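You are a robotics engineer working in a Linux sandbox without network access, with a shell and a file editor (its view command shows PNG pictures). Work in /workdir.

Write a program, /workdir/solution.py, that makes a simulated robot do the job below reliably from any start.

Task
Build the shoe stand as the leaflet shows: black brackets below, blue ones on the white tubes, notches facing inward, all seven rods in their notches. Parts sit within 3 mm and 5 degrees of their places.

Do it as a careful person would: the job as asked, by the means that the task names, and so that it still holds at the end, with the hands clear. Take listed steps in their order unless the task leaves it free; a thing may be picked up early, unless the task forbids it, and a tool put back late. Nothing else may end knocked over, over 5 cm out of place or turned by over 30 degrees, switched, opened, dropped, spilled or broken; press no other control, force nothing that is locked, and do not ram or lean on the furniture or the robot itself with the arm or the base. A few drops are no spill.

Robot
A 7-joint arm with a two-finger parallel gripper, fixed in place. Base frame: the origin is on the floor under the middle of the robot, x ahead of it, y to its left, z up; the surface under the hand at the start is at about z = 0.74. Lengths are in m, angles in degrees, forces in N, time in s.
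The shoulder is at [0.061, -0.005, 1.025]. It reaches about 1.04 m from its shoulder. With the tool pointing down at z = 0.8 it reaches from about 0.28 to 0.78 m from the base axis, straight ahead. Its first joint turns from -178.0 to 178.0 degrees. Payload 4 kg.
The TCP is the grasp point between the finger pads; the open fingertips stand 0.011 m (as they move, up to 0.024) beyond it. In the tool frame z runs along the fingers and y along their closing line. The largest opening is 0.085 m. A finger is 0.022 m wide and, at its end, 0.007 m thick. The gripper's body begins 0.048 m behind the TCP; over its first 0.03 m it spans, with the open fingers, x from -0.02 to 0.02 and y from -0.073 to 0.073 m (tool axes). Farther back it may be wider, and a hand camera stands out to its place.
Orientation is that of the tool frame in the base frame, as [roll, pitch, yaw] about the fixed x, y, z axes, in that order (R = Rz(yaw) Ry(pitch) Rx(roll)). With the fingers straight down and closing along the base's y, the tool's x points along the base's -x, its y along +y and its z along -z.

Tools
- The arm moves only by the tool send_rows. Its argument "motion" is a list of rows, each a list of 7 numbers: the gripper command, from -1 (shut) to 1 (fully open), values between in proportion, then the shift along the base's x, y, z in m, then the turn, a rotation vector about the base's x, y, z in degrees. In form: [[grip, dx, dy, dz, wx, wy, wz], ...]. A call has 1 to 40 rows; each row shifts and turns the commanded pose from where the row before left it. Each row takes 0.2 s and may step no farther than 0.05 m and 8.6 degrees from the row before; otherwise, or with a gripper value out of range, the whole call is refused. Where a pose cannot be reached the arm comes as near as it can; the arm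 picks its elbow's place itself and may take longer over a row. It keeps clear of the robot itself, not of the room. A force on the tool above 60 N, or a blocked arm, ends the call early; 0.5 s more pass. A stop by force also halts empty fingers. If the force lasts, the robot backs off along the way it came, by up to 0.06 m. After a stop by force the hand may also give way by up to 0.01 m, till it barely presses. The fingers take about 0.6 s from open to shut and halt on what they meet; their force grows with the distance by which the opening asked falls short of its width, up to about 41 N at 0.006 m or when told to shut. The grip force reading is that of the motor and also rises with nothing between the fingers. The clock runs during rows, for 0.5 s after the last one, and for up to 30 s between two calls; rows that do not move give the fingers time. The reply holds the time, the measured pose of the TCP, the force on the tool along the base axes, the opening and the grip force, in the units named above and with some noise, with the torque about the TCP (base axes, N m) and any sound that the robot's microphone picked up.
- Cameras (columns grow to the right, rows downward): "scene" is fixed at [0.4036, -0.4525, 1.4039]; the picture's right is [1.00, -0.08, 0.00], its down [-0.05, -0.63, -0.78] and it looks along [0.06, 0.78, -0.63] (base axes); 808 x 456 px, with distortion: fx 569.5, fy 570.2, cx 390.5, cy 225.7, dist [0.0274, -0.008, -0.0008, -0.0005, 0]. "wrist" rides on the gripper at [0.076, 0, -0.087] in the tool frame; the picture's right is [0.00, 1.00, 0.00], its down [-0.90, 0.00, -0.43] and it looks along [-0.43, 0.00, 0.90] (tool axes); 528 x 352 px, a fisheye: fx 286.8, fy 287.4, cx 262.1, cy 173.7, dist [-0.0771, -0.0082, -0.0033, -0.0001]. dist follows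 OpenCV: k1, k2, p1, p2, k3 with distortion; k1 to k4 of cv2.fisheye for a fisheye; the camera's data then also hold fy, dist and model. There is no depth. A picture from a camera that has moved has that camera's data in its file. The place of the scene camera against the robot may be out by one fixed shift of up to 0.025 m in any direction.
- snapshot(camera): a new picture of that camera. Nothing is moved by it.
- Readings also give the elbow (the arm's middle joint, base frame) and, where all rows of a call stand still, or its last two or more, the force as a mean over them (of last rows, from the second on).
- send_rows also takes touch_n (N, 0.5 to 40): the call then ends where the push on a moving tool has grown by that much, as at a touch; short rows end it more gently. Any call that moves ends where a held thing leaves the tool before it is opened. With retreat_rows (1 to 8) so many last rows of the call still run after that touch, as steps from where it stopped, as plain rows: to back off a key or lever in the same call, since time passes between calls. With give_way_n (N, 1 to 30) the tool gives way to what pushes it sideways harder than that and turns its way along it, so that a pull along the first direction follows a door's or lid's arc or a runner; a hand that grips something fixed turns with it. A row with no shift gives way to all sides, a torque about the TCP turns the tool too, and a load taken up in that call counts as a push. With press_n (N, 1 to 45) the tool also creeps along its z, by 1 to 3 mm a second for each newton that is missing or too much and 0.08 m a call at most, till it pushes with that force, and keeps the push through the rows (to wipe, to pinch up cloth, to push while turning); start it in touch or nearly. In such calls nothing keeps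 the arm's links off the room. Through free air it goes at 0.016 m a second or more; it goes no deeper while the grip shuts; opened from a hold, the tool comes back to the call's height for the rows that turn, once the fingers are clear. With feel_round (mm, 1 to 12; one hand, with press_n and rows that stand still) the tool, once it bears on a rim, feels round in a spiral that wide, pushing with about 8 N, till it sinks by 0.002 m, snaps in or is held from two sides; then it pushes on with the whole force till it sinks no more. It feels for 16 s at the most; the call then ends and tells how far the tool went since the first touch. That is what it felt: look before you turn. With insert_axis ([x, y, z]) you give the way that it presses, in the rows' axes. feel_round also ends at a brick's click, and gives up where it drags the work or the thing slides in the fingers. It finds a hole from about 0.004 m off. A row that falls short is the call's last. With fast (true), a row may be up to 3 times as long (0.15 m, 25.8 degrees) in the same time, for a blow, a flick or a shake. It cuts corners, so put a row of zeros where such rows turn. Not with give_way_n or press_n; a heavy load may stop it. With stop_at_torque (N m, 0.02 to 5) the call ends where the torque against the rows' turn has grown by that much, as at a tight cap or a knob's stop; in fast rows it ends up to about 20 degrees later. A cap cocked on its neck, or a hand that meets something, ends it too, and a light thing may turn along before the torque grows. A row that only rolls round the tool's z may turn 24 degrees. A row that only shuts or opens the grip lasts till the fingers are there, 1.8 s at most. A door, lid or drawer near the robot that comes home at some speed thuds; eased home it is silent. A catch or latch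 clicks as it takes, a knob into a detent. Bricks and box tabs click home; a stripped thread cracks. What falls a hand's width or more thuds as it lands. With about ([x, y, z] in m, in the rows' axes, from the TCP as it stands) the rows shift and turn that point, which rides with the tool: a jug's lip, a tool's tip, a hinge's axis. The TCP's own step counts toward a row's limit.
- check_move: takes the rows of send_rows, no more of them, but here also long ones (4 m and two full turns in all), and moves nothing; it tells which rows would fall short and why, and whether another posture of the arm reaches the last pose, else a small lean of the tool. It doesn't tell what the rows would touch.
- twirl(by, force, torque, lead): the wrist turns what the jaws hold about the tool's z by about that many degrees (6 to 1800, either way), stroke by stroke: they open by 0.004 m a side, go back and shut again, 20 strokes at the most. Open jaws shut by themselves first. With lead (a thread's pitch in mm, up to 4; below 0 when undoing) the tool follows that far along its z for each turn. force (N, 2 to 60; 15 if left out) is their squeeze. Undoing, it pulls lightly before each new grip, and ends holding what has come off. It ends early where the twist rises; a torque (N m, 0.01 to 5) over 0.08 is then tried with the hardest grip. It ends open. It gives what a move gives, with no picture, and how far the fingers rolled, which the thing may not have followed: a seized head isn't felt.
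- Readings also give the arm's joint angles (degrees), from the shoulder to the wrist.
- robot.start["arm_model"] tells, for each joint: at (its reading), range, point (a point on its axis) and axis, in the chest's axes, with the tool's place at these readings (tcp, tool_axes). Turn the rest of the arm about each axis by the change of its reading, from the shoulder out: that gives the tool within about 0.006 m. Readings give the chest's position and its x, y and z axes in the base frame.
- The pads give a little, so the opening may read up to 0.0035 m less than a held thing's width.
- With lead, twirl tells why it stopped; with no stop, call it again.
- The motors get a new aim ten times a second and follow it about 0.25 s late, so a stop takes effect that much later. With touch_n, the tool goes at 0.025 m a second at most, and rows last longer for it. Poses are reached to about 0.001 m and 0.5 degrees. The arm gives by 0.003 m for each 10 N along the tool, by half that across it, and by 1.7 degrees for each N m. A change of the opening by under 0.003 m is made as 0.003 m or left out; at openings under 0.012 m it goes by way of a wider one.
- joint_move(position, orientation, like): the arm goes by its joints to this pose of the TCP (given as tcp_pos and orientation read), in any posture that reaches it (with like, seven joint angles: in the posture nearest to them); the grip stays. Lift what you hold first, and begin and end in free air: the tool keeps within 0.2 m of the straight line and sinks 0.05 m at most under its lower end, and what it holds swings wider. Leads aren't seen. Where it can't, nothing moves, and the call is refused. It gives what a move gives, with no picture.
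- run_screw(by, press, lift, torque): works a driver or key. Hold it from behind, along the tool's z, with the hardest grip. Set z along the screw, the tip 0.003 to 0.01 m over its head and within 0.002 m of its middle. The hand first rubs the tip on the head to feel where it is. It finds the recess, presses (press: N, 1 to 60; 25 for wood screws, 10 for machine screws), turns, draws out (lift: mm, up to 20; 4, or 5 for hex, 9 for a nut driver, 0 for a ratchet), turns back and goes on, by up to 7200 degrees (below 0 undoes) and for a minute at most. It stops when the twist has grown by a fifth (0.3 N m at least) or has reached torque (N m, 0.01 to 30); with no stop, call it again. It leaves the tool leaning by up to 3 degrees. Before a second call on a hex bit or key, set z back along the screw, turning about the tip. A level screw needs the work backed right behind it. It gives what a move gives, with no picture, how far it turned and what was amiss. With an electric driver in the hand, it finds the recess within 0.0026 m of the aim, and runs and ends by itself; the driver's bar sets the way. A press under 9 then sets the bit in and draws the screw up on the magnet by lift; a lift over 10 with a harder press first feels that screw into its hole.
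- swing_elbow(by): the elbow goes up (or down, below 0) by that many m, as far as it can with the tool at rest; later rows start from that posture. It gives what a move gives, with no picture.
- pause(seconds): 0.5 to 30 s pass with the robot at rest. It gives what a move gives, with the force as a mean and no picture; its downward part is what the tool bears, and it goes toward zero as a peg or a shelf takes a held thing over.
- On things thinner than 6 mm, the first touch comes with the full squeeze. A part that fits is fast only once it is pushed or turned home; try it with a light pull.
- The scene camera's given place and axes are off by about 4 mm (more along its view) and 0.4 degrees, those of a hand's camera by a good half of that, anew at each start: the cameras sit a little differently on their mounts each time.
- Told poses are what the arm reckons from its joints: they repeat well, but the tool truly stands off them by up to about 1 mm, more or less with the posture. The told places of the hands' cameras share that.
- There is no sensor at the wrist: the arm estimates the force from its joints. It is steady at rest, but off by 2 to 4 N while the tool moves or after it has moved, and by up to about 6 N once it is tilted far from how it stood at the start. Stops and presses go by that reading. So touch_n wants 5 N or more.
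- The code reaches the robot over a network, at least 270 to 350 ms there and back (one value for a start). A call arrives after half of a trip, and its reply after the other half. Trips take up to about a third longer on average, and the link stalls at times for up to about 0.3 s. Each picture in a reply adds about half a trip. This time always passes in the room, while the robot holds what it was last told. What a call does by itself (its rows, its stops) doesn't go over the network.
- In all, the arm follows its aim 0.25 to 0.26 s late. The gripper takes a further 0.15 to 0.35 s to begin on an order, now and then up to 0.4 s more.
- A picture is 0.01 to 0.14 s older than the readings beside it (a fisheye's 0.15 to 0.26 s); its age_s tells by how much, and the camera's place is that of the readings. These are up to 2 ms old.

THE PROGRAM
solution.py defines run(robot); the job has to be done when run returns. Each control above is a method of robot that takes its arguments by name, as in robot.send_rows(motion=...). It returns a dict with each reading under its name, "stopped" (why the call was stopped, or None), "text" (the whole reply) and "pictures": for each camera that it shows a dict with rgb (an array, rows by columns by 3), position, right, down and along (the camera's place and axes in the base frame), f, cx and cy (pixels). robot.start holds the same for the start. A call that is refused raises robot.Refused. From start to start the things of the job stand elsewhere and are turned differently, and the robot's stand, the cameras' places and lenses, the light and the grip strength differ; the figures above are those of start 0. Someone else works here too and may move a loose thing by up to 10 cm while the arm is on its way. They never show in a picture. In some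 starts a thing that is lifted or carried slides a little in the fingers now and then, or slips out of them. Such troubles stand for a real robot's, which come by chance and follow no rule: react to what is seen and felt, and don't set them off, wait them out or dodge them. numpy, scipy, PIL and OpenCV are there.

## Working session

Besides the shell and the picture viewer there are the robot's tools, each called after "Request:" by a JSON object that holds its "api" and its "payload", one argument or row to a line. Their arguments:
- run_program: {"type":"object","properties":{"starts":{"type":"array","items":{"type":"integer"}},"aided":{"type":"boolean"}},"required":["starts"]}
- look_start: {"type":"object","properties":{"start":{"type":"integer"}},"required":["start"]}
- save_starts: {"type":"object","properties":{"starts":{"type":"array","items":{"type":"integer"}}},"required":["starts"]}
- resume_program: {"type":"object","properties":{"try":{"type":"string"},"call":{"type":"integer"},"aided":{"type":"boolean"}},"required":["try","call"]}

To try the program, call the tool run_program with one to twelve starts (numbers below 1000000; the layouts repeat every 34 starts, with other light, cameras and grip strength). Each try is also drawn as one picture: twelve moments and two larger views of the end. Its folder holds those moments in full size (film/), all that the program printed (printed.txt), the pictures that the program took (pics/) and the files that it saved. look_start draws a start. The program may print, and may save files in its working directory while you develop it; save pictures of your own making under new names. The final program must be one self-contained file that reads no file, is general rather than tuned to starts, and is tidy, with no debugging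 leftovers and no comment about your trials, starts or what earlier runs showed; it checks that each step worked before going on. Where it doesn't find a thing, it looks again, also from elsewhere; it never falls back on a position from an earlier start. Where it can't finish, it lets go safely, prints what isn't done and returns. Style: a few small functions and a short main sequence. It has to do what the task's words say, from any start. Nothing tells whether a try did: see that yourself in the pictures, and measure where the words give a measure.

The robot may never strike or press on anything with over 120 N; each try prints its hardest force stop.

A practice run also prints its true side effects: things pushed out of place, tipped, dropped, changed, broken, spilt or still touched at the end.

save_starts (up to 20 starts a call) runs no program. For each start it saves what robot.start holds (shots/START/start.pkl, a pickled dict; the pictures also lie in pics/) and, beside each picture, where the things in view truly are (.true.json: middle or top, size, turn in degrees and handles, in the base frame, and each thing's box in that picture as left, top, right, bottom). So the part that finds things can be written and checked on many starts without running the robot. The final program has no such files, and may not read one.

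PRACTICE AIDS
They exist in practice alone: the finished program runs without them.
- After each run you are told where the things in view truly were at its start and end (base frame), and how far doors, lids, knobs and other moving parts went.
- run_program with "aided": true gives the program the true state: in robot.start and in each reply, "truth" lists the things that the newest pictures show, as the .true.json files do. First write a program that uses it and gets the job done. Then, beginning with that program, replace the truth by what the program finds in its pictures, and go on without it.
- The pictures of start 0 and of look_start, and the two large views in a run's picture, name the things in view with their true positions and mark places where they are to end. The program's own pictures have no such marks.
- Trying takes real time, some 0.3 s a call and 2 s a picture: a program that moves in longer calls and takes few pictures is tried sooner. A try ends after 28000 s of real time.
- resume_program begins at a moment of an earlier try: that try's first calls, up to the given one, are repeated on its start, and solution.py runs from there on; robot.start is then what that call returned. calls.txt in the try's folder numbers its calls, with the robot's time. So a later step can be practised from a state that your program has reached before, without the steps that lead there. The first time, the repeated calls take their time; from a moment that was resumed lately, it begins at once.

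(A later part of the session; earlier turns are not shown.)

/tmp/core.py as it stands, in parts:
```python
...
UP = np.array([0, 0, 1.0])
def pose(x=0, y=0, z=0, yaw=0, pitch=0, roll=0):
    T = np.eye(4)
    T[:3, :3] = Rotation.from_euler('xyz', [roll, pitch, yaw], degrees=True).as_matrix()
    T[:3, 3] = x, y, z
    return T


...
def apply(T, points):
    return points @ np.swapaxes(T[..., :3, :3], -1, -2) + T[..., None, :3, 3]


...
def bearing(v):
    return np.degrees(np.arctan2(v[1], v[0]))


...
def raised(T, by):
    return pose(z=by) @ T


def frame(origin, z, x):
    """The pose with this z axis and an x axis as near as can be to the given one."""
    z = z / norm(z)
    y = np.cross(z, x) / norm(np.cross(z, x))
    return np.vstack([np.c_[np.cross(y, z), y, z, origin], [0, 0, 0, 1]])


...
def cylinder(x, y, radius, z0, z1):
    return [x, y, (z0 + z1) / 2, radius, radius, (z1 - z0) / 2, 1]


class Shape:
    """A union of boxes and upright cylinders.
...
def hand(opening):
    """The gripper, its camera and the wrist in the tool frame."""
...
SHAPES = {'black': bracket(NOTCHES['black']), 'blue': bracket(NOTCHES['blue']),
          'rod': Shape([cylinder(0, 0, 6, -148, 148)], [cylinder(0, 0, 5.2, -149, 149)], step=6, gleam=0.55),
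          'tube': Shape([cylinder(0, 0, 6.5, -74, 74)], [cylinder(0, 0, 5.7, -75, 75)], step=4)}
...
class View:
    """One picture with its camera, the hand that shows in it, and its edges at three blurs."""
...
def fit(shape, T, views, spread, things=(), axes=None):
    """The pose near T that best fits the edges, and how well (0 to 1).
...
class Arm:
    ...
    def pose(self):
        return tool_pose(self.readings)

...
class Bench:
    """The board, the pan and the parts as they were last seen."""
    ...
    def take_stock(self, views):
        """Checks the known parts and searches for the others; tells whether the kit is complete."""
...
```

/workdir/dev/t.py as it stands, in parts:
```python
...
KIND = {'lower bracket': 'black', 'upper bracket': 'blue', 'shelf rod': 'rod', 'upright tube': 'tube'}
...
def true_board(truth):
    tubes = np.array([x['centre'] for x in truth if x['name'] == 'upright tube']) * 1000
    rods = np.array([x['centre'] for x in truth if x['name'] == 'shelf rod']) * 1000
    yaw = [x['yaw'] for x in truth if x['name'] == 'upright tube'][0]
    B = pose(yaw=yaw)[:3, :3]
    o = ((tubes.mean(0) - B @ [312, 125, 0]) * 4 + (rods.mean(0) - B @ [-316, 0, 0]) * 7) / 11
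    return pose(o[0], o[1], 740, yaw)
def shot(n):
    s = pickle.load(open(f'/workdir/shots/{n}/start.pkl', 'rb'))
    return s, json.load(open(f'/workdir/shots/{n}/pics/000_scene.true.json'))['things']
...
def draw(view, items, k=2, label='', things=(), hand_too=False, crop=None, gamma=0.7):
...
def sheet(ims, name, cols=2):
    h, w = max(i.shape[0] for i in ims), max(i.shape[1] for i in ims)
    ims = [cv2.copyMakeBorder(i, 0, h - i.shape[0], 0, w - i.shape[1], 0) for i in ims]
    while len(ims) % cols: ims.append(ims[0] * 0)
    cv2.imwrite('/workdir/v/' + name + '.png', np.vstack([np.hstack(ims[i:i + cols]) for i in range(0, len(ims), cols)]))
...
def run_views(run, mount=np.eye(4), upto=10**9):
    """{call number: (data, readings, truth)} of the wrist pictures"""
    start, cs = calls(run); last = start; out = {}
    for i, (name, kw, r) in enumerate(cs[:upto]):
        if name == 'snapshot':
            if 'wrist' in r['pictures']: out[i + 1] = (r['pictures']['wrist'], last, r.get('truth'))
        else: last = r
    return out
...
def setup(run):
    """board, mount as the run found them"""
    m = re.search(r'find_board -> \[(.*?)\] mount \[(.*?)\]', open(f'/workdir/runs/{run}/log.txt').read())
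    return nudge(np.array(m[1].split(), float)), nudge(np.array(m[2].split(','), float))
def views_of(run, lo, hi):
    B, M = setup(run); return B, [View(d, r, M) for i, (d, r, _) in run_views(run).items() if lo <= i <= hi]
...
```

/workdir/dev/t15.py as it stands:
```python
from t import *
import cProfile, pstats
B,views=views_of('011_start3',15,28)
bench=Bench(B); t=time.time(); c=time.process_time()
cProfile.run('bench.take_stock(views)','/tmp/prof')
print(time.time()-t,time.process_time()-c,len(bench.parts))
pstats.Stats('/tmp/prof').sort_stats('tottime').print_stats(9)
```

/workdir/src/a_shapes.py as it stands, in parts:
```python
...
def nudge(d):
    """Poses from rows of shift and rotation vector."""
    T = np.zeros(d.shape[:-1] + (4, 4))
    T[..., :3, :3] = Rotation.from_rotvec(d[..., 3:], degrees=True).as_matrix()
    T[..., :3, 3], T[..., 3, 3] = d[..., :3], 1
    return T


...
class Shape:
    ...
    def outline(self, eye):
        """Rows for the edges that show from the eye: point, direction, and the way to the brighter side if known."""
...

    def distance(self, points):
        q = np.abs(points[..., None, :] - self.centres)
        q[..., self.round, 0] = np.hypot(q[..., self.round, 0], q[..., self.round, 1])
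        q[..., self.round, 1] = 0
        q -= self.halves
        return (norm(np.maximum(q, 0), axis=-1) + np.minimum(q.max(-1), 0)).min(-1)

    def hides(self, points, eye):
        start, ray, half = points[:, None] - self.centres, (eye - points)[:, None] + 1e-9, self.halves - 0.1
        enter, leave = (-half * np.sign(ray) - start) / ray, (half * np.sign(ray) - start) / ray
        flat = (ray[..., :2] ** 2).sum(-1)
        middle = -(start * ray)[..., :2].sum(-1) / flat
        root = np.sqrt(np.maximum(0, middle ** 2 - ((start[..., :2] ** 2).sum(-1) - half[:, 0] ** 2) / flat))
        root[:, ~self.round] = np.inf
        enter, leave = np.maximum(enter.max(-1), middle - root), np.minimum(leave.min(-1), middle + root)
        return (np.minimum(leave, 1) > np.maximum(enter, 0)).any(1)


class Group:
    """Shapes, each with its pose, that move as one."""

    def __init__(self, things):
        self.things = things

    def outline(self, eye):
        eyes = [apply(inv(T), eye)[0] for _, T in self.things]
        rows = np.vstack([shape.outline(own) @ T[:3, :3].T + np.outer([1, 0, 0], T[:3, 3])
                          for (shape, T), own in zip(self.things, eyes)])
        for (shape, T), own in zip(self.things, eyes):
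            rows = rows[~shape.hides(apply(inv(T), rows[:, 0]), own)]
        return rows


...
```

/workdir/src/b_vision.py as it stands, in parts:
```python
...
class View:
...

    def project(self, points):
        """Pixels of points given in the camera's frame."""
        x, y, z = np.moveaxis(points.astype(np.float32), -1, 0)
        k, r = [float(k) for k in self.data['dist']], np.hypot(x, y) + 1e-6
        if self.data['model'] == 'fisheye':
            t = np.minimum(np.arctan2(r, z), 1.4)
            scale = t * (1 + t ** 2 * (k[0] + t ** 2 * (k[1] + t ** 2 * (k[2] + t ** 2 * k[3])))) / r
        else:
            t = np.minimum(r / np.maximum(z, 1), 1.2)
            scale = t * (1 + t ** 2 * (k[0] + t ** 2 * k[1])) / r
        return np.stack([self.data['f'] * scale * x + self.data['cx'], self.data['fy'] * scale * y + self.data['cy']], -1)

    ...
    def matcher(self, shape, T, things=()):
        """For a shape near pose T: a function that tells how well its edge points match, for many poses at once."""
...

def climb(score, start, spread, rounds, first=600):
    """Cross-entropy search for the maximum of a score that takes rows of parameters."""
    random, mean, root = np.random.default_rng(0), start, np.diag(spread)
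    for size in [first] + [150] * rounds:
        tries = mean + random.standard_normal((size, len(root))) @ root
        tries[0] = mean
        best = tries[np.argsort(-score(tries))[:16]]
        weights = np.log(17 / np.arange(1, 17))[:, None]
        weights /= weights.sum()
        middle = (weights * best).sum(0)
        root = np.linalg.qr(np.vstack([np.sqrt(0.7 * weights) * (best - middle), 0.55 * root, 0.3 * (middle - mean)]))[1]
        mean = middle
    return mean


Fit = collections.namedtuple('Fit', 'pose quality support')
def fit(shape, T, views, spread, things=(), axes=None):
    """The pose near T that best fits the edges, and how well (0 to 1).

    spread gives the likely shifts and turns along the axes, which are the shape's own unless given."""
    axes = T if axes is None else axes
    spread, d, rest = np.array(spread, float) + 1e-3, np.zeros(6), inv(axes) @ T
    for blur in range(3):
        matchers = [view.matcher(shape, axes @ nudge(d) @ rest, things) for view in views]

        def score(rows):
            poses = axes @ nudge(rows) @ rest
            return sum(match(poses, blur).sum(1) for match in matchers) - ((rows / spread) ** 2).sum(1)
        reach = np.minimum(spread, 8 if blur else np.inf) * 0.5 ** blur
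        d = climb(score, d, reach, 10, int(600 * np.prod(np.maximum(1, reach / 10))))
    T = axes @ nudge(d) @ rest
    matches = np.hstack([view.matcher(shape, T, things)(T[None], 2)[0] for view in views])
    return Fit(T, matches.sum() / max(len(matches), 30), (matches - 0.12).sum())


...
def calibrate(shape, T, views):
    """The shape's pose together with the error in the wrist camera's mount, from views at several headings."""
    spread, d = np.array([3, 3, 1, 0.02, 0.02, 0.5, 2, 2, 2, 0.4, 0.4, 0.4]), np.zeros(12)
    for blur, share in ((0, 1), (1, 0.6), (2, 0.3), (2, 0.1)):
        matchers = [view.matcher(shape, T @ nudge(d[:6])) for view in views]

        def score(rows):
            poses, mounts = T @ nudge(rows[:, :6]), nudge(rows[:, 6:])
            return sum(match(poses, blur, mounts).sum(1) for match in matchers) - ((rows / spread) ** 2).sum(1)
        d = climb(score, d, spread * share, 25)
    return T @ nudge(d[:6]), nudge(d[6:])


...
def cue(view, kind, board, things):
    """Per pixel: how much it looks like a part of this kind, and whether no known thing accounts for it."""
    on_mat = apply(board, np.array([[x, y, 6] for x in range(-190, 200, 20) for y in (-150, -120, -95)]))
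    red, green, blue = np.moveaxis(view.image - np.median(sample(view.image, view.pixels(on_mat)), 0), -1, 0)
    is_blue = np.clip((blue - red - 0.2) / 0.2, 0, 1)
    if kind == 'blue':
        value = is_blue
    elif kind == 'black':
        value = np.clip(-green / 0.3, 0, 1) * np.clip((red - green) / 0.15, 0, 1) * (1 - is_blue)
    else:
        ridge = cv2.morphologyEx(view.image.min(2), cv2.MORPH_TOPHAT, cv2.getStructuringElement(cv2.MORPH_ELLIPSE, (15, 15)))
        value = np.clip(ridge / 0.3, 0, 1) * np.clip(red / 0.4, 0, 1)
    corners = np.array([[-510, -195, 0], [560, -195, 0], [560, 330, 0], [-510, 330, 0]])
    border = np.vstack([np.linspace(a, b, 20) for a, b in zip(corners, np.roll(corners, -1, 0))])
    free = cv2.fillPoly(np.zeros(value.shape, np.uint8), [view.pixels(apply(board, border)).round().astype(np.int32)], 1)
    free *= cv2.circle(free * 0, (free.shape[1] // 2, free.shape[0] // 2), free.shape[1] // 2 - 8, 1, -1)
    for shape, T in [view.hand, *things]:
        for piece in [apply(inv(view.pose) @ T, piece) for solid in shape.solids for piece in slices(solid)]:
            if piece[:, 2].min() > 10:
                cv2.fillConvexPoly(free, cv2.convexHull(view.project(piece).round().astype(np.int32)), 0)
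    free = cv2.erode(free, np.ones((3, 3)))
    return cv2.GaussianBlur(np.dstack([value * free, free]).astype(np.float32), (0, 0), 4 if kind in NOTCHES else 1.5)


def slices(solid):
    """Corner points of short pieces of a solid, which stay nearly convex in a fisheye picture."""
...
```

View /workdir/v/inhand.png

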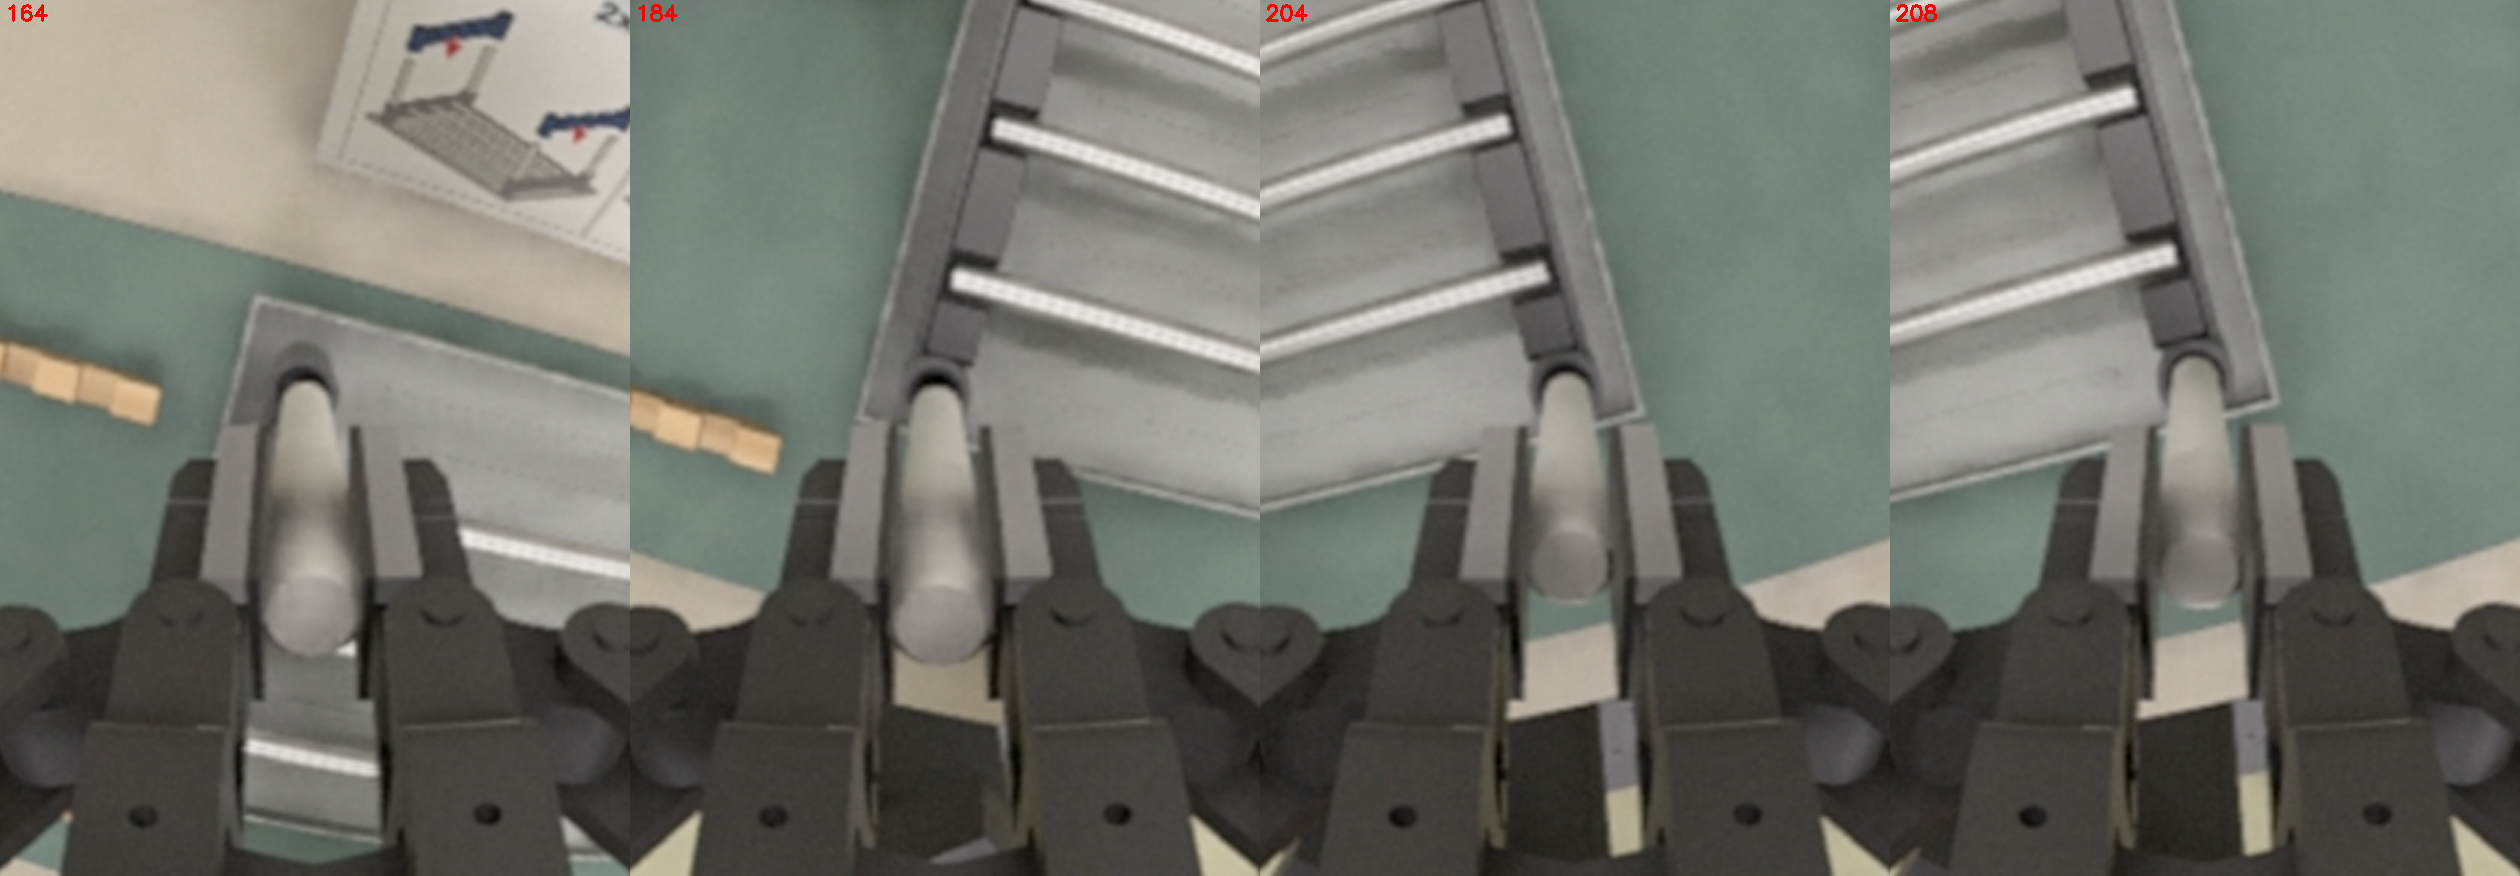

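```bash
cd /workdir/dev && cat > t17.py <<'E'
from t import *
name='upright tube'
cap=Shape([cylinder(0,0,6.5,74,75)],step=4)
ims=[]
for run in sys.argv[1:]:
    B,M=setup(run); rv=run_views(run)
    log=open(f'/workdir/runs/{run}/log.txt').read()
    hov=sorted({int(m[1]) for m in re.finditer(r'^\[(\d+) [^\]]*\]\s+fit tube .*HAND', log, re.M)})
    for k in hov[:7]:
        v=View(rv[k][0],rv[k][1],M); A=v.hand[1]
        x=min([x for x in rv[k][2] if x['name']==name],key=lambda x:norm(np.multiply(x['centre'],1000)-A[:3,3]))
        lean=np.degrees(np.arcsin(A[2,0]))
        if abs(lean-20)>6: continue
        axes=frame(A[:3,3],UP,np.cross(UP,A[:3,1]))
        T0=axes@pose(z=-60)
        c=apply(inv(T0),np.multiply(x['centre'],1000))[0]
        out=[]
        for s in range(-3,34,3):
            f=fit(cap,raised(T0,-s),[v],[0.4,0.4,0.8,0.1,0.1,0.1],axes=axes)
            out.append(f'{f.support:3.0f}')
        print(run[4:],k,'true',c,x['tilt'],'|',' '.join(out))
        if len(ims)<8: ims.append(draw(v,[(SHAPES['tube'],raised(T0,c[2]))],k=5,label=str(k),crop=(225,160,305,300)))
sheet(ims,'inhand',8)
E
python t17.py 011_start16 011_start3 011_start6
```

```text
start16 164 true [1.3 0.5 0.1] 0 |   4   2   6   6   6   7   7   4   4   2  -1  -3  -6
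start16 184 true [-0.5  0.1  0.2] 0 |   1   4   6   6   4   3   2   2   2  -1  -0  -2  -0
start16 204 true [ -0.1  -0.3 -17.4] 0 |   0   1   2   2   3   2   0   3   1  -2  -3  -2  -1
start16 208 true [  0.4   0.8 -18.1] 0 |   6   2   4   5   2   1  -3  -2  -6  -6  -6  -3  -1
start16 212 true [ -1.6  -0.4 -17.5] 1 |   5   2   4   4   3  -1   1  -1  -3  -3  -4  -2  -2
start16 216 true [  1.1  -0.4 -17.9] 2 |   8   6   4   5   5  -4  -3  -2  -1  -2  -3  -1  -0
start3 138 true [-2.2  0.8 -0.3] 0 |   3   4   5   8   8   7   4   1  -1  -3  -4  -5  -5
start3 158 true [-2.6 -0.  -0.2] 0 |   2   6   6   8   6   6   5   1  -0  -3  -4  -4  -5
start3 178 true [-2.  -0.3  2.9] 0 |   7   6   3   3   3   3   3   3   2   2  -0  -2  -3
start3 198 true [-1.8 -0.3  1.3] 0 |   4  10  10   8   7   7   9   6   4   2  -3  -4  -2
start6 139 true [ 0.4 -0.3  0.4] 0 |   1   1   3   4   4   3   0   1   1  -1  -4  -5  -4
start6 159 true [-0.2  0.1 -0.3] 0 |   1   5   3   3   4   2   2   1  -2  -3  -7  -4  -5
start6 179 true [ 0.9  0.3 -0.5] 0 |   3   4   4   0   1   0   1   1   1   1   1   1  -1
start6 199 true [0.8 0.2 0.4] 0 |   2   4   6   5   3   2   1   0  -1  -3  -3  -4  -3
```

View /workdir/v/inhand.png

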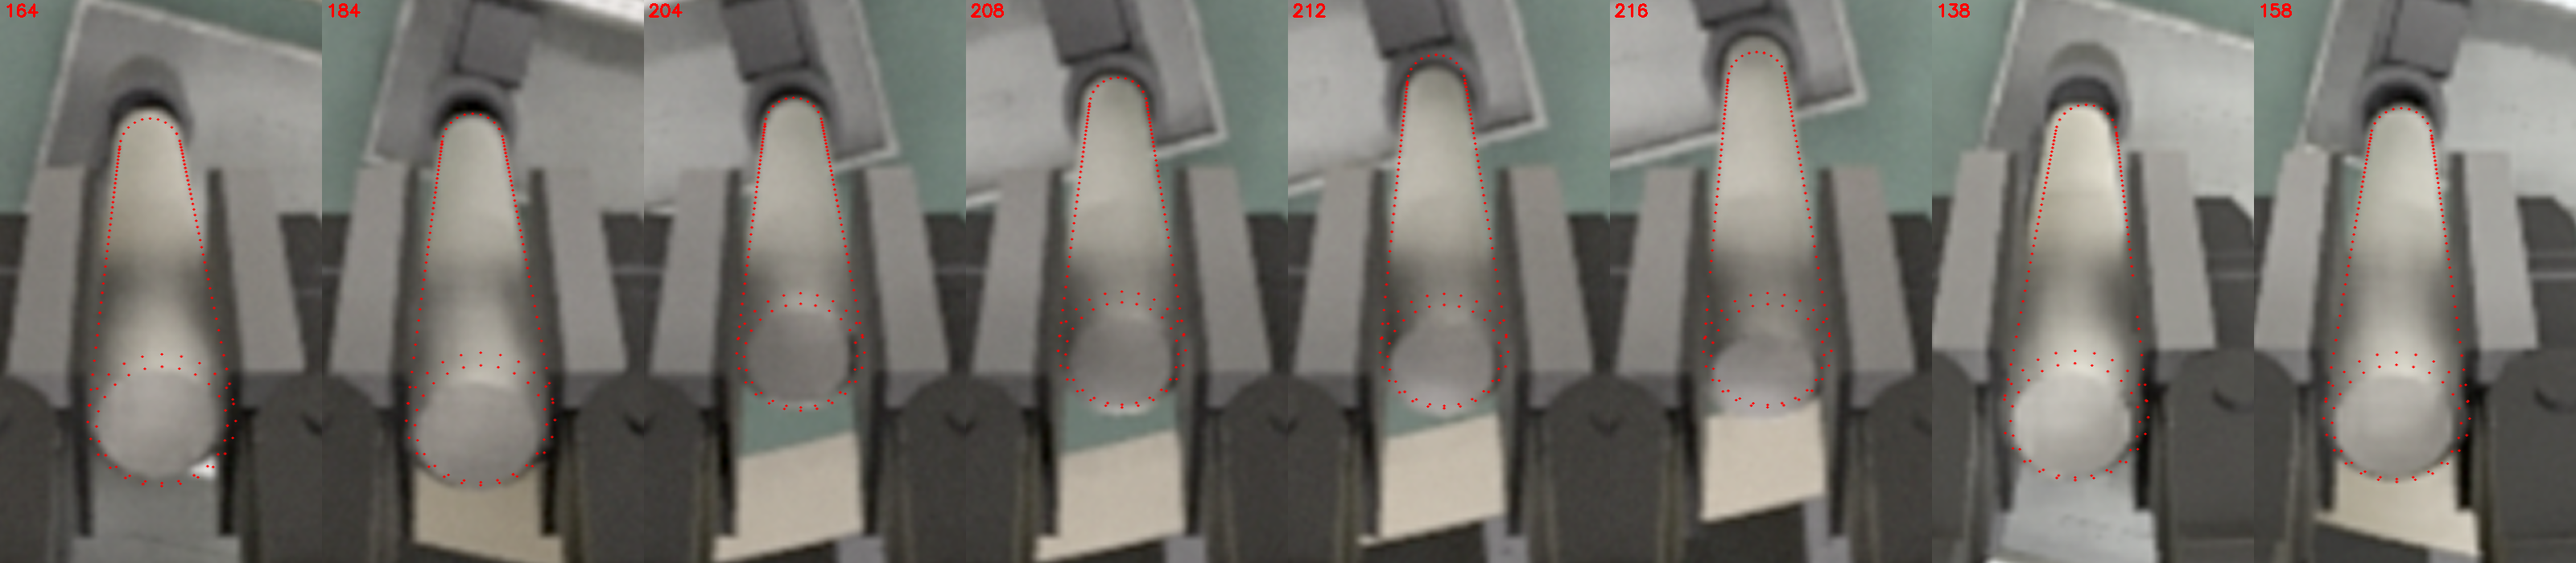

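```bash
cd /workdir/dev && cat > t18.py <<'E'
from t import *
rows=[]; others={}
for n in range(34):
    s,tr=shot(n); B=true_board(tr)
    for x in tr:
        if 'leaflet' in x['name']:
            T=inv(B)@pose(*np.multiply(x['centre'],1000),x['yaw']); 
            rows.append(np.r_[T[:2,3],bearing(T[:,0]),apply(T,np.array([[-210,-96,0],[210,-96,0]]))[:,:2].ravel()])
        elif x['name'] not in KIND: others.setdefault(x['name'],[]).append(n)
rows=np.array(rows); print(rows.min(0),rows.max(0)); print(others)
print([x for x in tr if 'leaflet' in x['name']])
E
python t18.py; python t15.py 2>&1 | tail -18 | cut -c1-150; python -c "import numpy,cv2;print(numpy.__version__,cv2.__version__)"; nproc
```

```text
         3221804 function calls (3219690 primitive calls) in 32.214 seconds

   Ordered by: internal time
   List reduced from 242 to 9 due to restriction <9>

   ncalls  tottime  percall  cumtime  percall filename:lineno(function)
   115204   10.731    0.000   10.731    0.000 {method 'reduce' of 'numpy.ufunc' objects}
    16968    5.670    0.000    6.898    0.000 /tmp/core.py:223(project)
    35796    5.514    0.000    5.578    0.000 /tmp/core.py:36(apply)
     8378    3.657    0.000    3.657    0.000 {remap}
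    14304    1.698    0.000    3.977    0.000 /tmp/core.py:125(hides)
     8840    0.691    0.000   24.306    0.003 /tmp/core.py:258(match)
    91188    0.562    0.000    0.562    0.000 {method 'astype' of 'numpy.ndarray' objects}


2.3.5 4.12.0
2Traceback (most recent call last):
  File "/workdir/dev/t18.py", line 10, in <module>
    rows=np.array(rows); print(rows.min(0),rows.max(0)); print(others)
                               ~~~~~~~~^^^
    return umr_minimum(a, axis, None, out, keepdims, initial, where)
ValueError: zero-size array to reduction operation minimum which has no identity
```

```bash
cd /workdir/dev && python - <<'E'
from t import *
import collections
c=collections.Counter()
for n in range(34):
    s,tr=shot(n)
    for x in tr: c[x['name']]+=1
print(c)
B,M=setup('011_start3')
k,(d,r,tr)=next(iter(run_views('011_start3').items()))
print([x for x in tr if x['name'] not in KIND])
E
```

```text
Counter({'shelf rod': 238, 'upright tube': 136, 'lower bracket': 68, 'upper bracket': 68, 'shoe stand kit board': 20, 'base pan': 6})
[{'name': 'base pan', 'centre': [0.46, 0.354, 0.76], 'size': [0.34, 0.23, 0.028], 'yaw': -45.0, 'tilt': 0, 'foot_top_z': [0.746, 0.774]}]
```

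```bash
cd /workdir && cp -r src /tmp/src_011 && python - <<'E'
import re
a=open('src/a_shapes.py').read()
old=a[a.index("    def distance(self, points):"):a.index("class Group:")]
new='''    def distance(self, points):
        """How far each point lies outside the shape; below 0 inside."""
        q = np.abs(points.T[:, None] - self.centres.T[..., None])
        q[0, self.round], q[1, self.round] = np.hypot(*q[:2, self.round]), 0
        q -= self.halves.T[..., None]
        return (norm(np.maximum(q, 0), axis=0) + np.minimum(q.max(0), 0)).min(0)

    def hides(self, points, eye):
        """For which points the shape is in the way of the eye."""
        start, ray = np.ascontiguousarray(points.T)[:, None] - self.centres.T[..., None], (eye - points).T.copy()[:, None] + 1e-9
        half, flat = self.halves.T[..., None] - 0.1, (ray[:2] ** 2).sum(0)
        middle, spread = -start / ray, half / abs(ray)
        nearest = -(start * ray)[:2].sum(0) / flat
        root = np.sqrt(np.maximum(0, nearest ** 2 - ((start[:2] ** 2).sum(0) - half[0] ** 2) / flat))
        root[~self.round] = np.inf
        enter, leave = np.maximum((middle - spread).max(0), nearest - root), np.minimum((middle + spread).min(0), nearest + root)
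        return (np.minimum(leave, 1) > np.maximum(enter, 0)).any(0)


'''
a=a.replace(old,new)
a=a.replace("q = np.abs(points.T[:, None] - self.centres.T[..., None])","q = np.abs(points.T.copy()[:, None] - self.centres.T[..., None])")
a=a.replace("np.ascontiguousarray(points.T)[:, None]","points.T.copy()[:, None]")
open('src/a_shapes.py','w').write(a)

b=open('src/b_vision.py').read()
old=b[b.index("    def project(self, points):"):b.index("def climb(")]
new='''    def project(self, x, y, z):
        """Columns and rows of points given in the camera's frame."""
        k, r = [float(k) for k in self.data['dist']], np.sqrt(x * x + y * y) + 1e-6
        if self.data['model'] == 'fisheye':
            t = np.minimum(np.arctan2(r, z), 1.4)
        else:
            t, k = np.minimum(r / np.maximum(z, 1), 1.2), k[:2]
        scale = t * (1 + t * t * functools.reduce(lambda rest, term: rest * t * t + term, k[::-1])) / r
        return self.data['f'] * scale * x + self.data['cx'], self.data['fy'] * scale * y + self.data['cy']

    def pixels(self, points):
        return np.stack(self.project(*np.moveaxis(apply(inv(self.pose), points), -1, 0).astype(np.float32, 'C')), -1)

    def shows(self, points, things=()):
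        """Which points lie in the picture with neither the hand nor one of the things before them."""
        pixels, size = self.pixels(points), np.array(self.image.shape[1::-1])
        shown = np.all((pixels > 3) & (pixels < size - 4), 1)
        if self.data['model'] == 'fisheye':
            shown &= norm(pixels - size / 2, axis=1) < size[0] / 2 - 8
        for shape, T in [self.hand, *things]:
            shown[shown] = ~shape.hides(apply(inv(T), points[shown]), (inv(T) @ self.pose)[:3, 3])
        return shown


class Outline:
    """The edge points that a view would show of a shape near pose T."""

    def __init__(self, view, shape, T, things=()):
        rows = shape.outline((inv(T) @ view.pose)[:3, 3])
        points, along, brighter = np.moveaxis(rows[view.shows(apply(T, rows[:, 0]), things)], 1, 0)
        along, brighter = (view.pixels(apply(T, points + d)) - view.pixels(apply(T, points)) for d in (along, brighter))
        turn = np.arctan2(along[:, 1], along[:, 0])
        normal = np.c_[-np.sin(turn), np.cos(turn)]
        side = np.sign((normal * brighter).sum(1, keepdims=True))
        self.wanted = np.c_[-np.c_[np.cos(2 * turn), np.sin(2 * turn)] * (side == 0), normal * side].astype(np.float32)
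        self.view, self.points, self.count = view, np.c_[points, np.ones(len(points))].T.astype(np.float32), len(points)

    def match(self, poses, blur, mounts=np.eye(4)):
        """For each pose, the sum of how well the points fall on edges of their direction."""
        if not self.count:
            return np.zeros(len(poses))
        local = np.swapaxes((inv(self.view.pose @ mounts) @ poses)[:, :3], 0, 1).astype(np.float32) @ self.points
        edges = cv2.remap(self.view.edges[blur], *self.view.project(*local), cv2.INTER_LINEAR)
        return edges.reshape(len(poses), -1) @ self.wanted.ravel()


'''
b=b.replace(old,new)
b=b.replace('''        matchers = [view.matcher(shape, axes @ nudge(d) @ rest, things) for view in views]
''','''        outlines = [Outline(view, shape, axes @ nudge(d) @ rest, things) for view in views]
''')
b=b.replace("sum(match(poses, blur).sum(1) for match in matchers)","sum(outline.match(poses, blur) for outline in outlines)")
b=b.replace('''    matches = np.hstack([view.matcher(shape, T, things)(T[None], 2)[0] for view in views])
    return Fit(T, matches.sum() / max(len(matches), 30), (matches - 0.12).sum())''','''    total, count = sum(outline.match(T[None], 2)[0] for outline in outlines), sum(outline.count for outline in outlines)
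    return Fit(T, total / max(count, 30), total - 0.12 * count)''')
b=b.replace("matchers = [view.matcher(shape, T @ nudge(d[:6])) for view in views]","outlines = [Outline(view, shape, T @ nudge(d[:6])) for view in views]")
b=b.replace("sum(match(poses, blur, mounts).sum(1) for match in matchers)","sum(outline.match(poses, blur, mounts) for outline in outlines)")
b=b.replace('''        for piece in [apply(inv(view.pose) @ T, piece) for solid in shape.solids for piece in slices(solid)]:
            if piece[:, 2].min() > 10:
                cv2.fillConvexPoly(free, cv2.convexHull(view.project(piece).round().astype(np.int32)), 0)''','''        for piece in [apply(T, piece) for solid in shape.solids for piece in slices(solid)]:
            if ((piece - view.pose[:3, 3]) @ view.pose[:3, 2]).min() > 10:
                cv2.fillConvexPoly(free, cv2.convexHull(view.pixels(piece).round().astype(np.int32)), 0)''')
open('src/b_vision.py','w').write(b)
E
cd dev && python -c "
from t import *
B,v=views_of('011_start3',15,28); d=v[0].data; print({k:type(d[k]) for k in d})"; sed -i 's/print_stats(9)/print_stats(14)/' t15.py; python t15.py 2>&1 | tail -24 | cut -c1-130
```

```text
{'position': <class 'numpy.ndarray'>, 'right': <class 'numpy.ndarray'>, 'down': <class 'numpy.ndarray'>, 'along': <class 'numpy.ndarray'>, 'f': <class 'float'>, 'cx': <class 'float'>, 'cy': <class 'float'>, 'fy': <class 'float'>, 'dist': <class 'numpy.ndarray'>, 'model': <class 'str'>, 'age_s': <class 'float'>, 'rgb': <class 'numpy.ndarray'>}
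Fri Jan  1 09:19:33 2027    /tmp/prof

         2520710 function calls (2518226 primitive calls) in 12.128 seconds

   Ordered by: internal time
   List reduced from 244 to 14 due to restriction <14>

   ncalls  tottime  percall  cumtime  percall filename:lineno(function)
     8378    4.153    0.000    4.153    0.000 {remap}
    15668    2.289    0.000    3.316    0.000 /tmp/core.py:224(project)
    47004    1.002    0.000    1.002    0.000 /tmp/core.py:231(<lambda>)
     8840    0.794    0.000    7.985    0.001 /tmp/core.py:261(match)
    10734    0.625    0.000    0.851    0.000 /tmp/core.py:125(hides)
    25288    0.343    0.000    0.382    0.000 /tmp/core.py:36(apply)
    76394    0.199    0.000    0.199    0.000 {method 'reduce' of 'numpy.ufunc' objects}
      166    0.139    0.001    8.606    0.052 /tmp/core.py:270(climb)
      804    0.130    0.000    1.217    0.002 /tmp/core.py:237(shows)
    71938    0.105    0.000    0.105    0.000 {method 'astype' of 'numpy.ndarray' objects}
     2616    0.095    0.000    0.098    0.000 /tmp/core.py:28(nudge)
        8    0.093    0.012    1.209    0.151 /tmp/core.py:391(streaks)
      780    0.082    0.000    0.690    0.001 /tmp/core.py:104(outline)
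```

```bash
cd /workdir && python - <<'E'
b=open('src/b_vision.py').read()
old=b[b.index("class Outline:"):b.index("def climb(")]
new='''class Outline:
    """The edge points that a view would show of a shape near pose T; fewer of them for the coarser blurs."""

    def __init__(self, view, blur, shape, T, things=()):
        rows = shape.outline((inv(T) @ view.pose)[:3, 3])
        rows = rows[view.shows(apply(T, rows[:, 0]), things)]
        stride = len(rows) // (150, 300, 3000)[blur] + 1
        points, along, brighter = np.moveaxis(rows[::stride], 1, 0)
        along, brighter = (view.pixels(apply(T, points + d)) - view.pixels(apply(T, points)) for d in (along, brighter))
        turn = np.arctan2(along[:, 1], along[:, 0])
        normal = np.c_[-np.sin(turn), np.cos(turn)]
        side = np.sign((normal * brighter).sum(1, keepdims=True))
        self.wanted = stride * np.float32(np.c_[-np.c_[np.cos(2 * turn), np.sin(2 * turn)] * (side == 0), normal * side])
        self.points = np.float32(np.c_[points, np.ones(len(points))].T)
        self.view, self.edges, self.count = view, view.edges[blur], len(rows)

    def match(self, poses, mounts=np.eye(4)):
        """For each pose, the sum of how well the points fall on edges of their direction."""
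        if not self.count:
            return np.zeros(len(poses))
        local = np.float32(np.swapaxes((inv(self.view.pose @ mounts) @ poses)[:, :3], 0, 1)) @ self.points
        found = cv2.remap(self.edges, *self.view.project(*local), cv2.INTER_LINEAR)
        return found.reshape(len(poses), -1) @ self.wanted.ravel()


'''
b=b.replace(old,new)
b=b.replace("Outline(view, shape,","Outline(view, blur, shape,").replace("outline.match(poses, blur, mounts)","outline.match(poses, mounts)").replace("outline.match(poses, blur)","outline.match(poses)").replace("outline.match(T[None], 2)","outline.match(T[None])")
open('src/b_vision.py','w').write(b)
E
cd dev; python t15.py 2>&1 | head -12 | cut -c1-130; cat t10.py | head -30; grep -n "fit rod\|fit tube" ../runs/011_start16/log.txt | awk -F'] ' '/ 6 v | 11 v /' | sed -n '60,200p' | awk '{print}' | cut -c1-150 | grep "^[0-9]*:\[2[5-9]" | head -30
```

```text
8.755245923995972 16.694014854000002 15
Fri Jan  1 09:19:59 2027    /tmp/prof

         2512008 function calls (2509524 primitive calls) in 8.753 seconds

   Ordered by: internal time
   List reduced from 244 to 14 due to restriction <14>

   ncalls  tottime  percall  cumtime  percall filename:lineno(function)
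     8378    2.706    0.000    2.706    0.000 {remap}
    15668    1.346    0.000    1.867    0.000 /tmp/core.py:224(project)
    10734    0.591    0.000    0.811    0.000 /tmp/core.py:125(hides)
from t import *
KD=sys.argv[1]
def mk(g):
    return Shape([cylinder(0,0,6,-148,148)],[cylinder(0,0,g,-149,149)],step=6,gleam=.55) if KD=="rod" else Shape([cylinder(0, 0, 6.5, -74, 74)],[cylinder(0,0,g,-75,75)], step=4)
variants={str(g):mk(g) for g in eval(sys.argv[2])}
import collections
res=collections.defaultdict(list)
for run in ('010_start1','010_start6','010_start12'):
    B,M=setup(run); rv=run_views(run)
    log=open(f'/workdir/runs/{run}/log.txt').read()
    groups=[]
    for m in re.finditer(r'^\[(\d+) [^\]]*\]\s+fit '+KD+r' (\d+) v', log, re.M):
        g=(int(m[1]),int(m[2]))
        if g not in groups and g[1] in (2,6): groups.append(g)
    for end,n in groups[:16]:
        ks=[k for k in rv if k<=end][-n:]
        views=[View(rv[k][0],rv[k][1],M) for k in ks]
        parts=true_parts(rv[ks[0 if n==2 else 2]][2])
        for i,(kind,T) in enumerate(parts):
            if kind!=KD: continue
            if n==2 and norm((views[-1].hand[1]-T)[:2,3])>25: continue
            things=[(FITTINGS,B)]+[(SHAPES[k],S) for j,(k,S) in enumerate(parts) if j!=i]
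            where=('survey' if n==6 else 'close')+(' placed' if abs((inv(B)@T)[0,3])<170 else ' loose')
            for off in (2,-2):
                T0=T@nudge(np.array([0,off,off,0,0,0]))
                for name,sh in variants.items():
                    f=fit(sh,T0,views,[1.4,1.4,3,.6,.6,0],things)
                    res[where,name].append(np.r_[six(inv(T)@f.pose)[:5],f.quality*10])
for k,v in sorted(res.items()):
        v=np.array(v); print(k,len(v),'rms',np.sqrt((v[:,:5]**2).mean(0)),'max',abs(v[:,:5]).max(0),'q',np.percentile(v[:,5],[0,10,50]))
476:[260 t508 c246]       fit tube 6 v [-142.2  127.3  115.3] ax[-40.1   0.1] moved [-1.1  0.2  0.3  0.  -0.1 -0. ] q 0.38 s 66 
477:[260 t508 c247]       fit tube 6 v [-123.7  -50.4  114.7] ax[64.4  0. ] moved [ 0.1 -0.6 -0.3  0.   0.   0. ] q 0.50 s 80 
478:[260 t508 c247]       fit tube 6 v [339.8 123.5 -34.6] ax[-125.1    0.6] moved [-3.3  0.2 -0.6  0.2 -0.7 -0. ] q -0.00 s -62 
479:[260 t508 c247]       fit tube 6 v [337.6 121.4 -44.5] ax[61.2  3. ] moved [ -5.9   1.9 -10.5   1.1   2.8   0. ] q 0.04 s -36 
480:[260 t508 c247]       fit tube 6 v [339.4 127.   69.7] ax[131.    0.5] moved [ -0.3   0.8 103.7  -0.1   0.2  -0. ] q -0.01 s -43 
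481:[260 t508 c248]       fit tube 6 v [227.9 123.7  80.9] ax[-126.4    0.2] moved [-0.1 -1.3 -0.1  0.1 -0.1 -0. ] q -0.03 s -56 
482:[260 t508 c248]       fit tube 6 v [283.5 124.9  81.2] ax[139.    0.1] moved [-0.5 -0.1  0.2 -0.1 -0.1  0. ] q -0.03 s -50 
483:[260 t508 c248]       fit tube 6 v [339.7 124.8  80.9] ax[106.   0.] moved [-0.3 -0.2 -0.1 -0.  -0.   0. ] q -0.03 s -41 
484:[260 t508 c248]       fit tube 6 v [165.8 -22.7 115.2] ax[4.5 0.1] moved [ 1.4 -1.4  0.2  0.   0.1  0. ] q 0.02 s -59 
485:[260 t508 c248]       fit tube 6 v [145.5 158.5 115.1] ax[64.8  0.1] moved [-0.5  0.9  0.1 -0.1  0.   0. ] q -0.03 s -66 
487:[260 t508 c249]       fit tube 6 v [128.7 216.5  10.4] ax[ 59.  149.2] moved [ 0.7 -0.7 63.3 -0.4  2.  -0. ] q 0.12 s 3 
489:[260 t508 c250]       fit tube 6 v [312.9 156.9  14.6] ax[-107.8   88.3] moved [-0.2  0.  -1.5  0.   0.7 -0. ] q 0.36 s 139 
558:[270 t555 c323]       fit rod 11 v [-315.6    0.1   23.5] ax[-90.   90.1] moved [ 1.5 -0.4 -0.1 -0.  -0.1 -0. ] q 0.54 s 658 
559:[270 t555 c324]       fit rod 11 v [-315.4   -0.    24. ] ax[-90.1  90.2] moved [ 2.  -0.6  0.  -0.1 -0.2  0. ] q 0.54 s 659 
560:[270 t555 c324]       fit rod 11 v [-315.5    0.1   23.7] ax[-90.   90.1] moved [ 1.7 -0.5 -0.1 -0.  -0.1  0. ] q 0.54 s 658 
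561:[270 t555 c325]       fit rod 11 v [-347.4   -0.    23.7] ax[-90.   90.1] moved [ 1.7 -0.6  0.  -0.  -0.1  0. ] q 0.55 s 661 
562:[270 t555 c326]       fit rod 11 v [-347.1   -0.1   24.2] ax[-90.1  90.2] moved [ 2.2 -0.9  0.1 -0.1 -0.2  0. ] q 0.55 s 662 
563:[270 t555 c327]       fit rod 11 v [-347.3    0.    23.9] ax[-90.   90.1] moved [ 1.9 -0.7 -0.  -0.  -0.1  0. ] q 0.55 s 662 
564:[270 t555 c327]       fit rod 11 v [-379.4    0.1   23.3] ax[-90.  90.] moved [ 1.3 -0.6 -0.1 -0.  -0.  -0. ] q 0.55 s 589 
565:[270 t555 c328]       fit rod 11 v [-379.2    0.3   23.7] ax[-90.  90.] moved [ 1.7 -0.8 -0.3  0.   0.  -0. ] q 0.55 s 593 
566:[270 t555 c329]       fit rod 11 v [-379.3    0.2   23.5] ax[-90.  90.] moved [ 1.5 -0.7 -0.2  0.   0.  -0. ] q 0.55 s 590 
567:[270 t555 c329]       fit rod 11 v [-411.4    0.2   23. ] ax[-90.   90.1] moved [ 1.  -0.6 -0.2 -0.  -0.1 -0. ] q 0.50 s 505 
568:[270 t555 c330]       fit rod 11 v [-411.1    0.3   23.6] ax[-90.1  90. ] moved [ 1.6 -0.9 -0.3 -0.1 -0.  -0. ] q 0.50 s 507 
569:[270 t555 c330]       fit rod 11 v [-411.3    0.3   23.2] ax[-90.1  90. ] moved [ 1.2 -0.7 -0.3 -0.1 -0.   0. ] q 0.50 s 506 
570:[270 t555 c331]       fit tube 11 v [395.8 124.9  80.9] ax[-151.4    0.3] moved [-0.2 -0.1 -0.1  0.2 -0.3  0. ] q 0.44 s 138 
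571:[270 t555 c331]       fit tube 11 v [395.9 124.9  80.7] ax[-162.2    0.5] moved [-0.1 -0.1 -0.3  0.2 -0.5 -0. ] q 0.44 s 139 
572:[270 t555 c331]       fit tube 11 v [395.8 124.9  80.7] ax[-158.2    0.4] moved [-0.2 -0.1 -0.3  0.1 -0.3 -0. ] q 0.44 s 138 
582:[270 t555 c344]       fit rod 11 v [  5.1 103.5  42.3] ax[ 4.7 91.2] moved [-3.7  1.7 -0.7 -1.1 -1.2  0.1] q 0.29 s 390 
583:[270 t555 c345]       fit rod 11 v [11.  53.2 43.8] ax[ 5.  90.7] moved [-2.2  0.3  0.1 -0.7 -0.7  0. ] q 0.29 s 396 
584:[270 t555 c346]       fit rod 11 v [16.6  2.1 44.5] ax[ 5.7 90.4] moved [-1.5 -0.3  0.5 -0.1 -0.4  0. ] q 0.28 s 317 
```

```bash
cd /workdir/dev; for s in 3 6; do tail -24 ../runs/011_start$s/log.txt | grep " fit " | sed -E 's/.*fit ([a-z]+) .* q ([-0-9.]+) s.*/\1 \2/' | tr '\n' ';'; echo; done; for s in 3 6 12 16; do for k in black blue rod tube; do echo -n "$s $k: "; grep -E "fit $k 2 v" ../runs/011_start$s/log.txt | sed -E 's/^\[([0-9]+) .* q ([-0-9.]+) s.*/\1 \2/' | awk '{if($2>m[$1])m[$1]=$2} END{for(k in m)print m[k]}' | sort -n | tr '\n' ' ' | cut -c1-120; echo; done; done
cat > t15.py <<'E'
from t import *
B,views=views_of('011_start3',15,28)
for n in (2,1):
    cv2.setNumThreads(n)
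    bench=Bench(B); t=time.time(); c=time.process_time()
    bench.take_stock(views)
    print(time.time()-t,time.process_time()-c,len(bench.parts))
E
python t15.py
```

```text
rod 0.60;rod 0.60;pan 0.36;pan 0.36;pan 0.36;black 0.32;black 0.35;rod 0.29;rod 0.39;rod 0.41;tube 0.26;tube 0.40;tube 0.35;tube 0.31;blue 0.46;blue 0.42;rod 0.45;rod 0.50;rod 0.44;rod 0.44;
rod 0.59;rod 0.59;pan 0.38;pan 0.38;pan 0.38;black 0.33;black 0.36;rod 0.32;rod 0.42;rod 0.41;tube 0.27;tube 0.44;tube 0.40;tube 0.30;blue 0.44;blue 0.45;rod 0.48;rod 0.49;rod 0.43;rod 0.43;
3 black: 0.44 0.46 0.48 0.53 

3 blue: 0.50 0.51 0.55 0.58 

3 rod: 0.47 0.49 0.50 0.52 0.54 0.54 0.54 0.55 0.57 0.60 0.61 0.62 0.63 0.63 

3 tube: 0.53 0.53 0.53 0.55 0.60 0.60 0.63 0.65 

6 black: 0.43 0.44 0.45 0.46 

6 blue: 0.50 0.52 0.53 0.61 

6 rod: 0.49 0.50 0.51 0.52 0.52 0.53 0.53 0.57 0.58 0.59 0.62 0.63 0.63 0.64 

6 tube: 0.50 0.50 0.54 0.54 0.55 0.56 0.57 0.63 

12 black: 0.17 0.18 0.18 0.19 0.34 0.43 

12 blue: 
12 rod: 
12 tube: 
16 black: 0.42 0.46 0.46 0.49 0.50 0.53 

16 blue: 
16 rod: 0.54 0.54 0.55 0.55 0.62 0.63 0.68 

16 tube: 0.10 0.39 0.52 0.52 0.54 0.55 0.56 0.58 0.64 0.78 

7.729429483413696 14.940547161 15
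7.803870916366577 15.123610754 15
```

```bash
cd /workdir && sed -i "s/return found.reshape(len(poses), -1) @ self.wanted.ravel()/return np.einsum('ijk,jk->i', found, self.wanted)/" src/b_vision.py && cd dev && python t15.py; OPENBLAS_NUM_THREADS=1 python t15.py; tail -1 ../runs/011_start3/log.txt; python -c "import threadpoolctl" ; free -g | head -2
```

```text
7.815159559249878 14.819954792 15
7.650533199310303 14.586730742999999 15
7.5905351638793945 8.144094894999999 15
7.747509956359863 7.745242506 15
[334 t693 c204] END
               total        used        free      shared  buff/cache   available
Mem:               3           0           3           0           0           3Traceback (most recent call last):
  File "<string>", line 1, in <module>
    import threadpoolctl
ModuleNotFoundError: No module named 'threadpoolctl'
```

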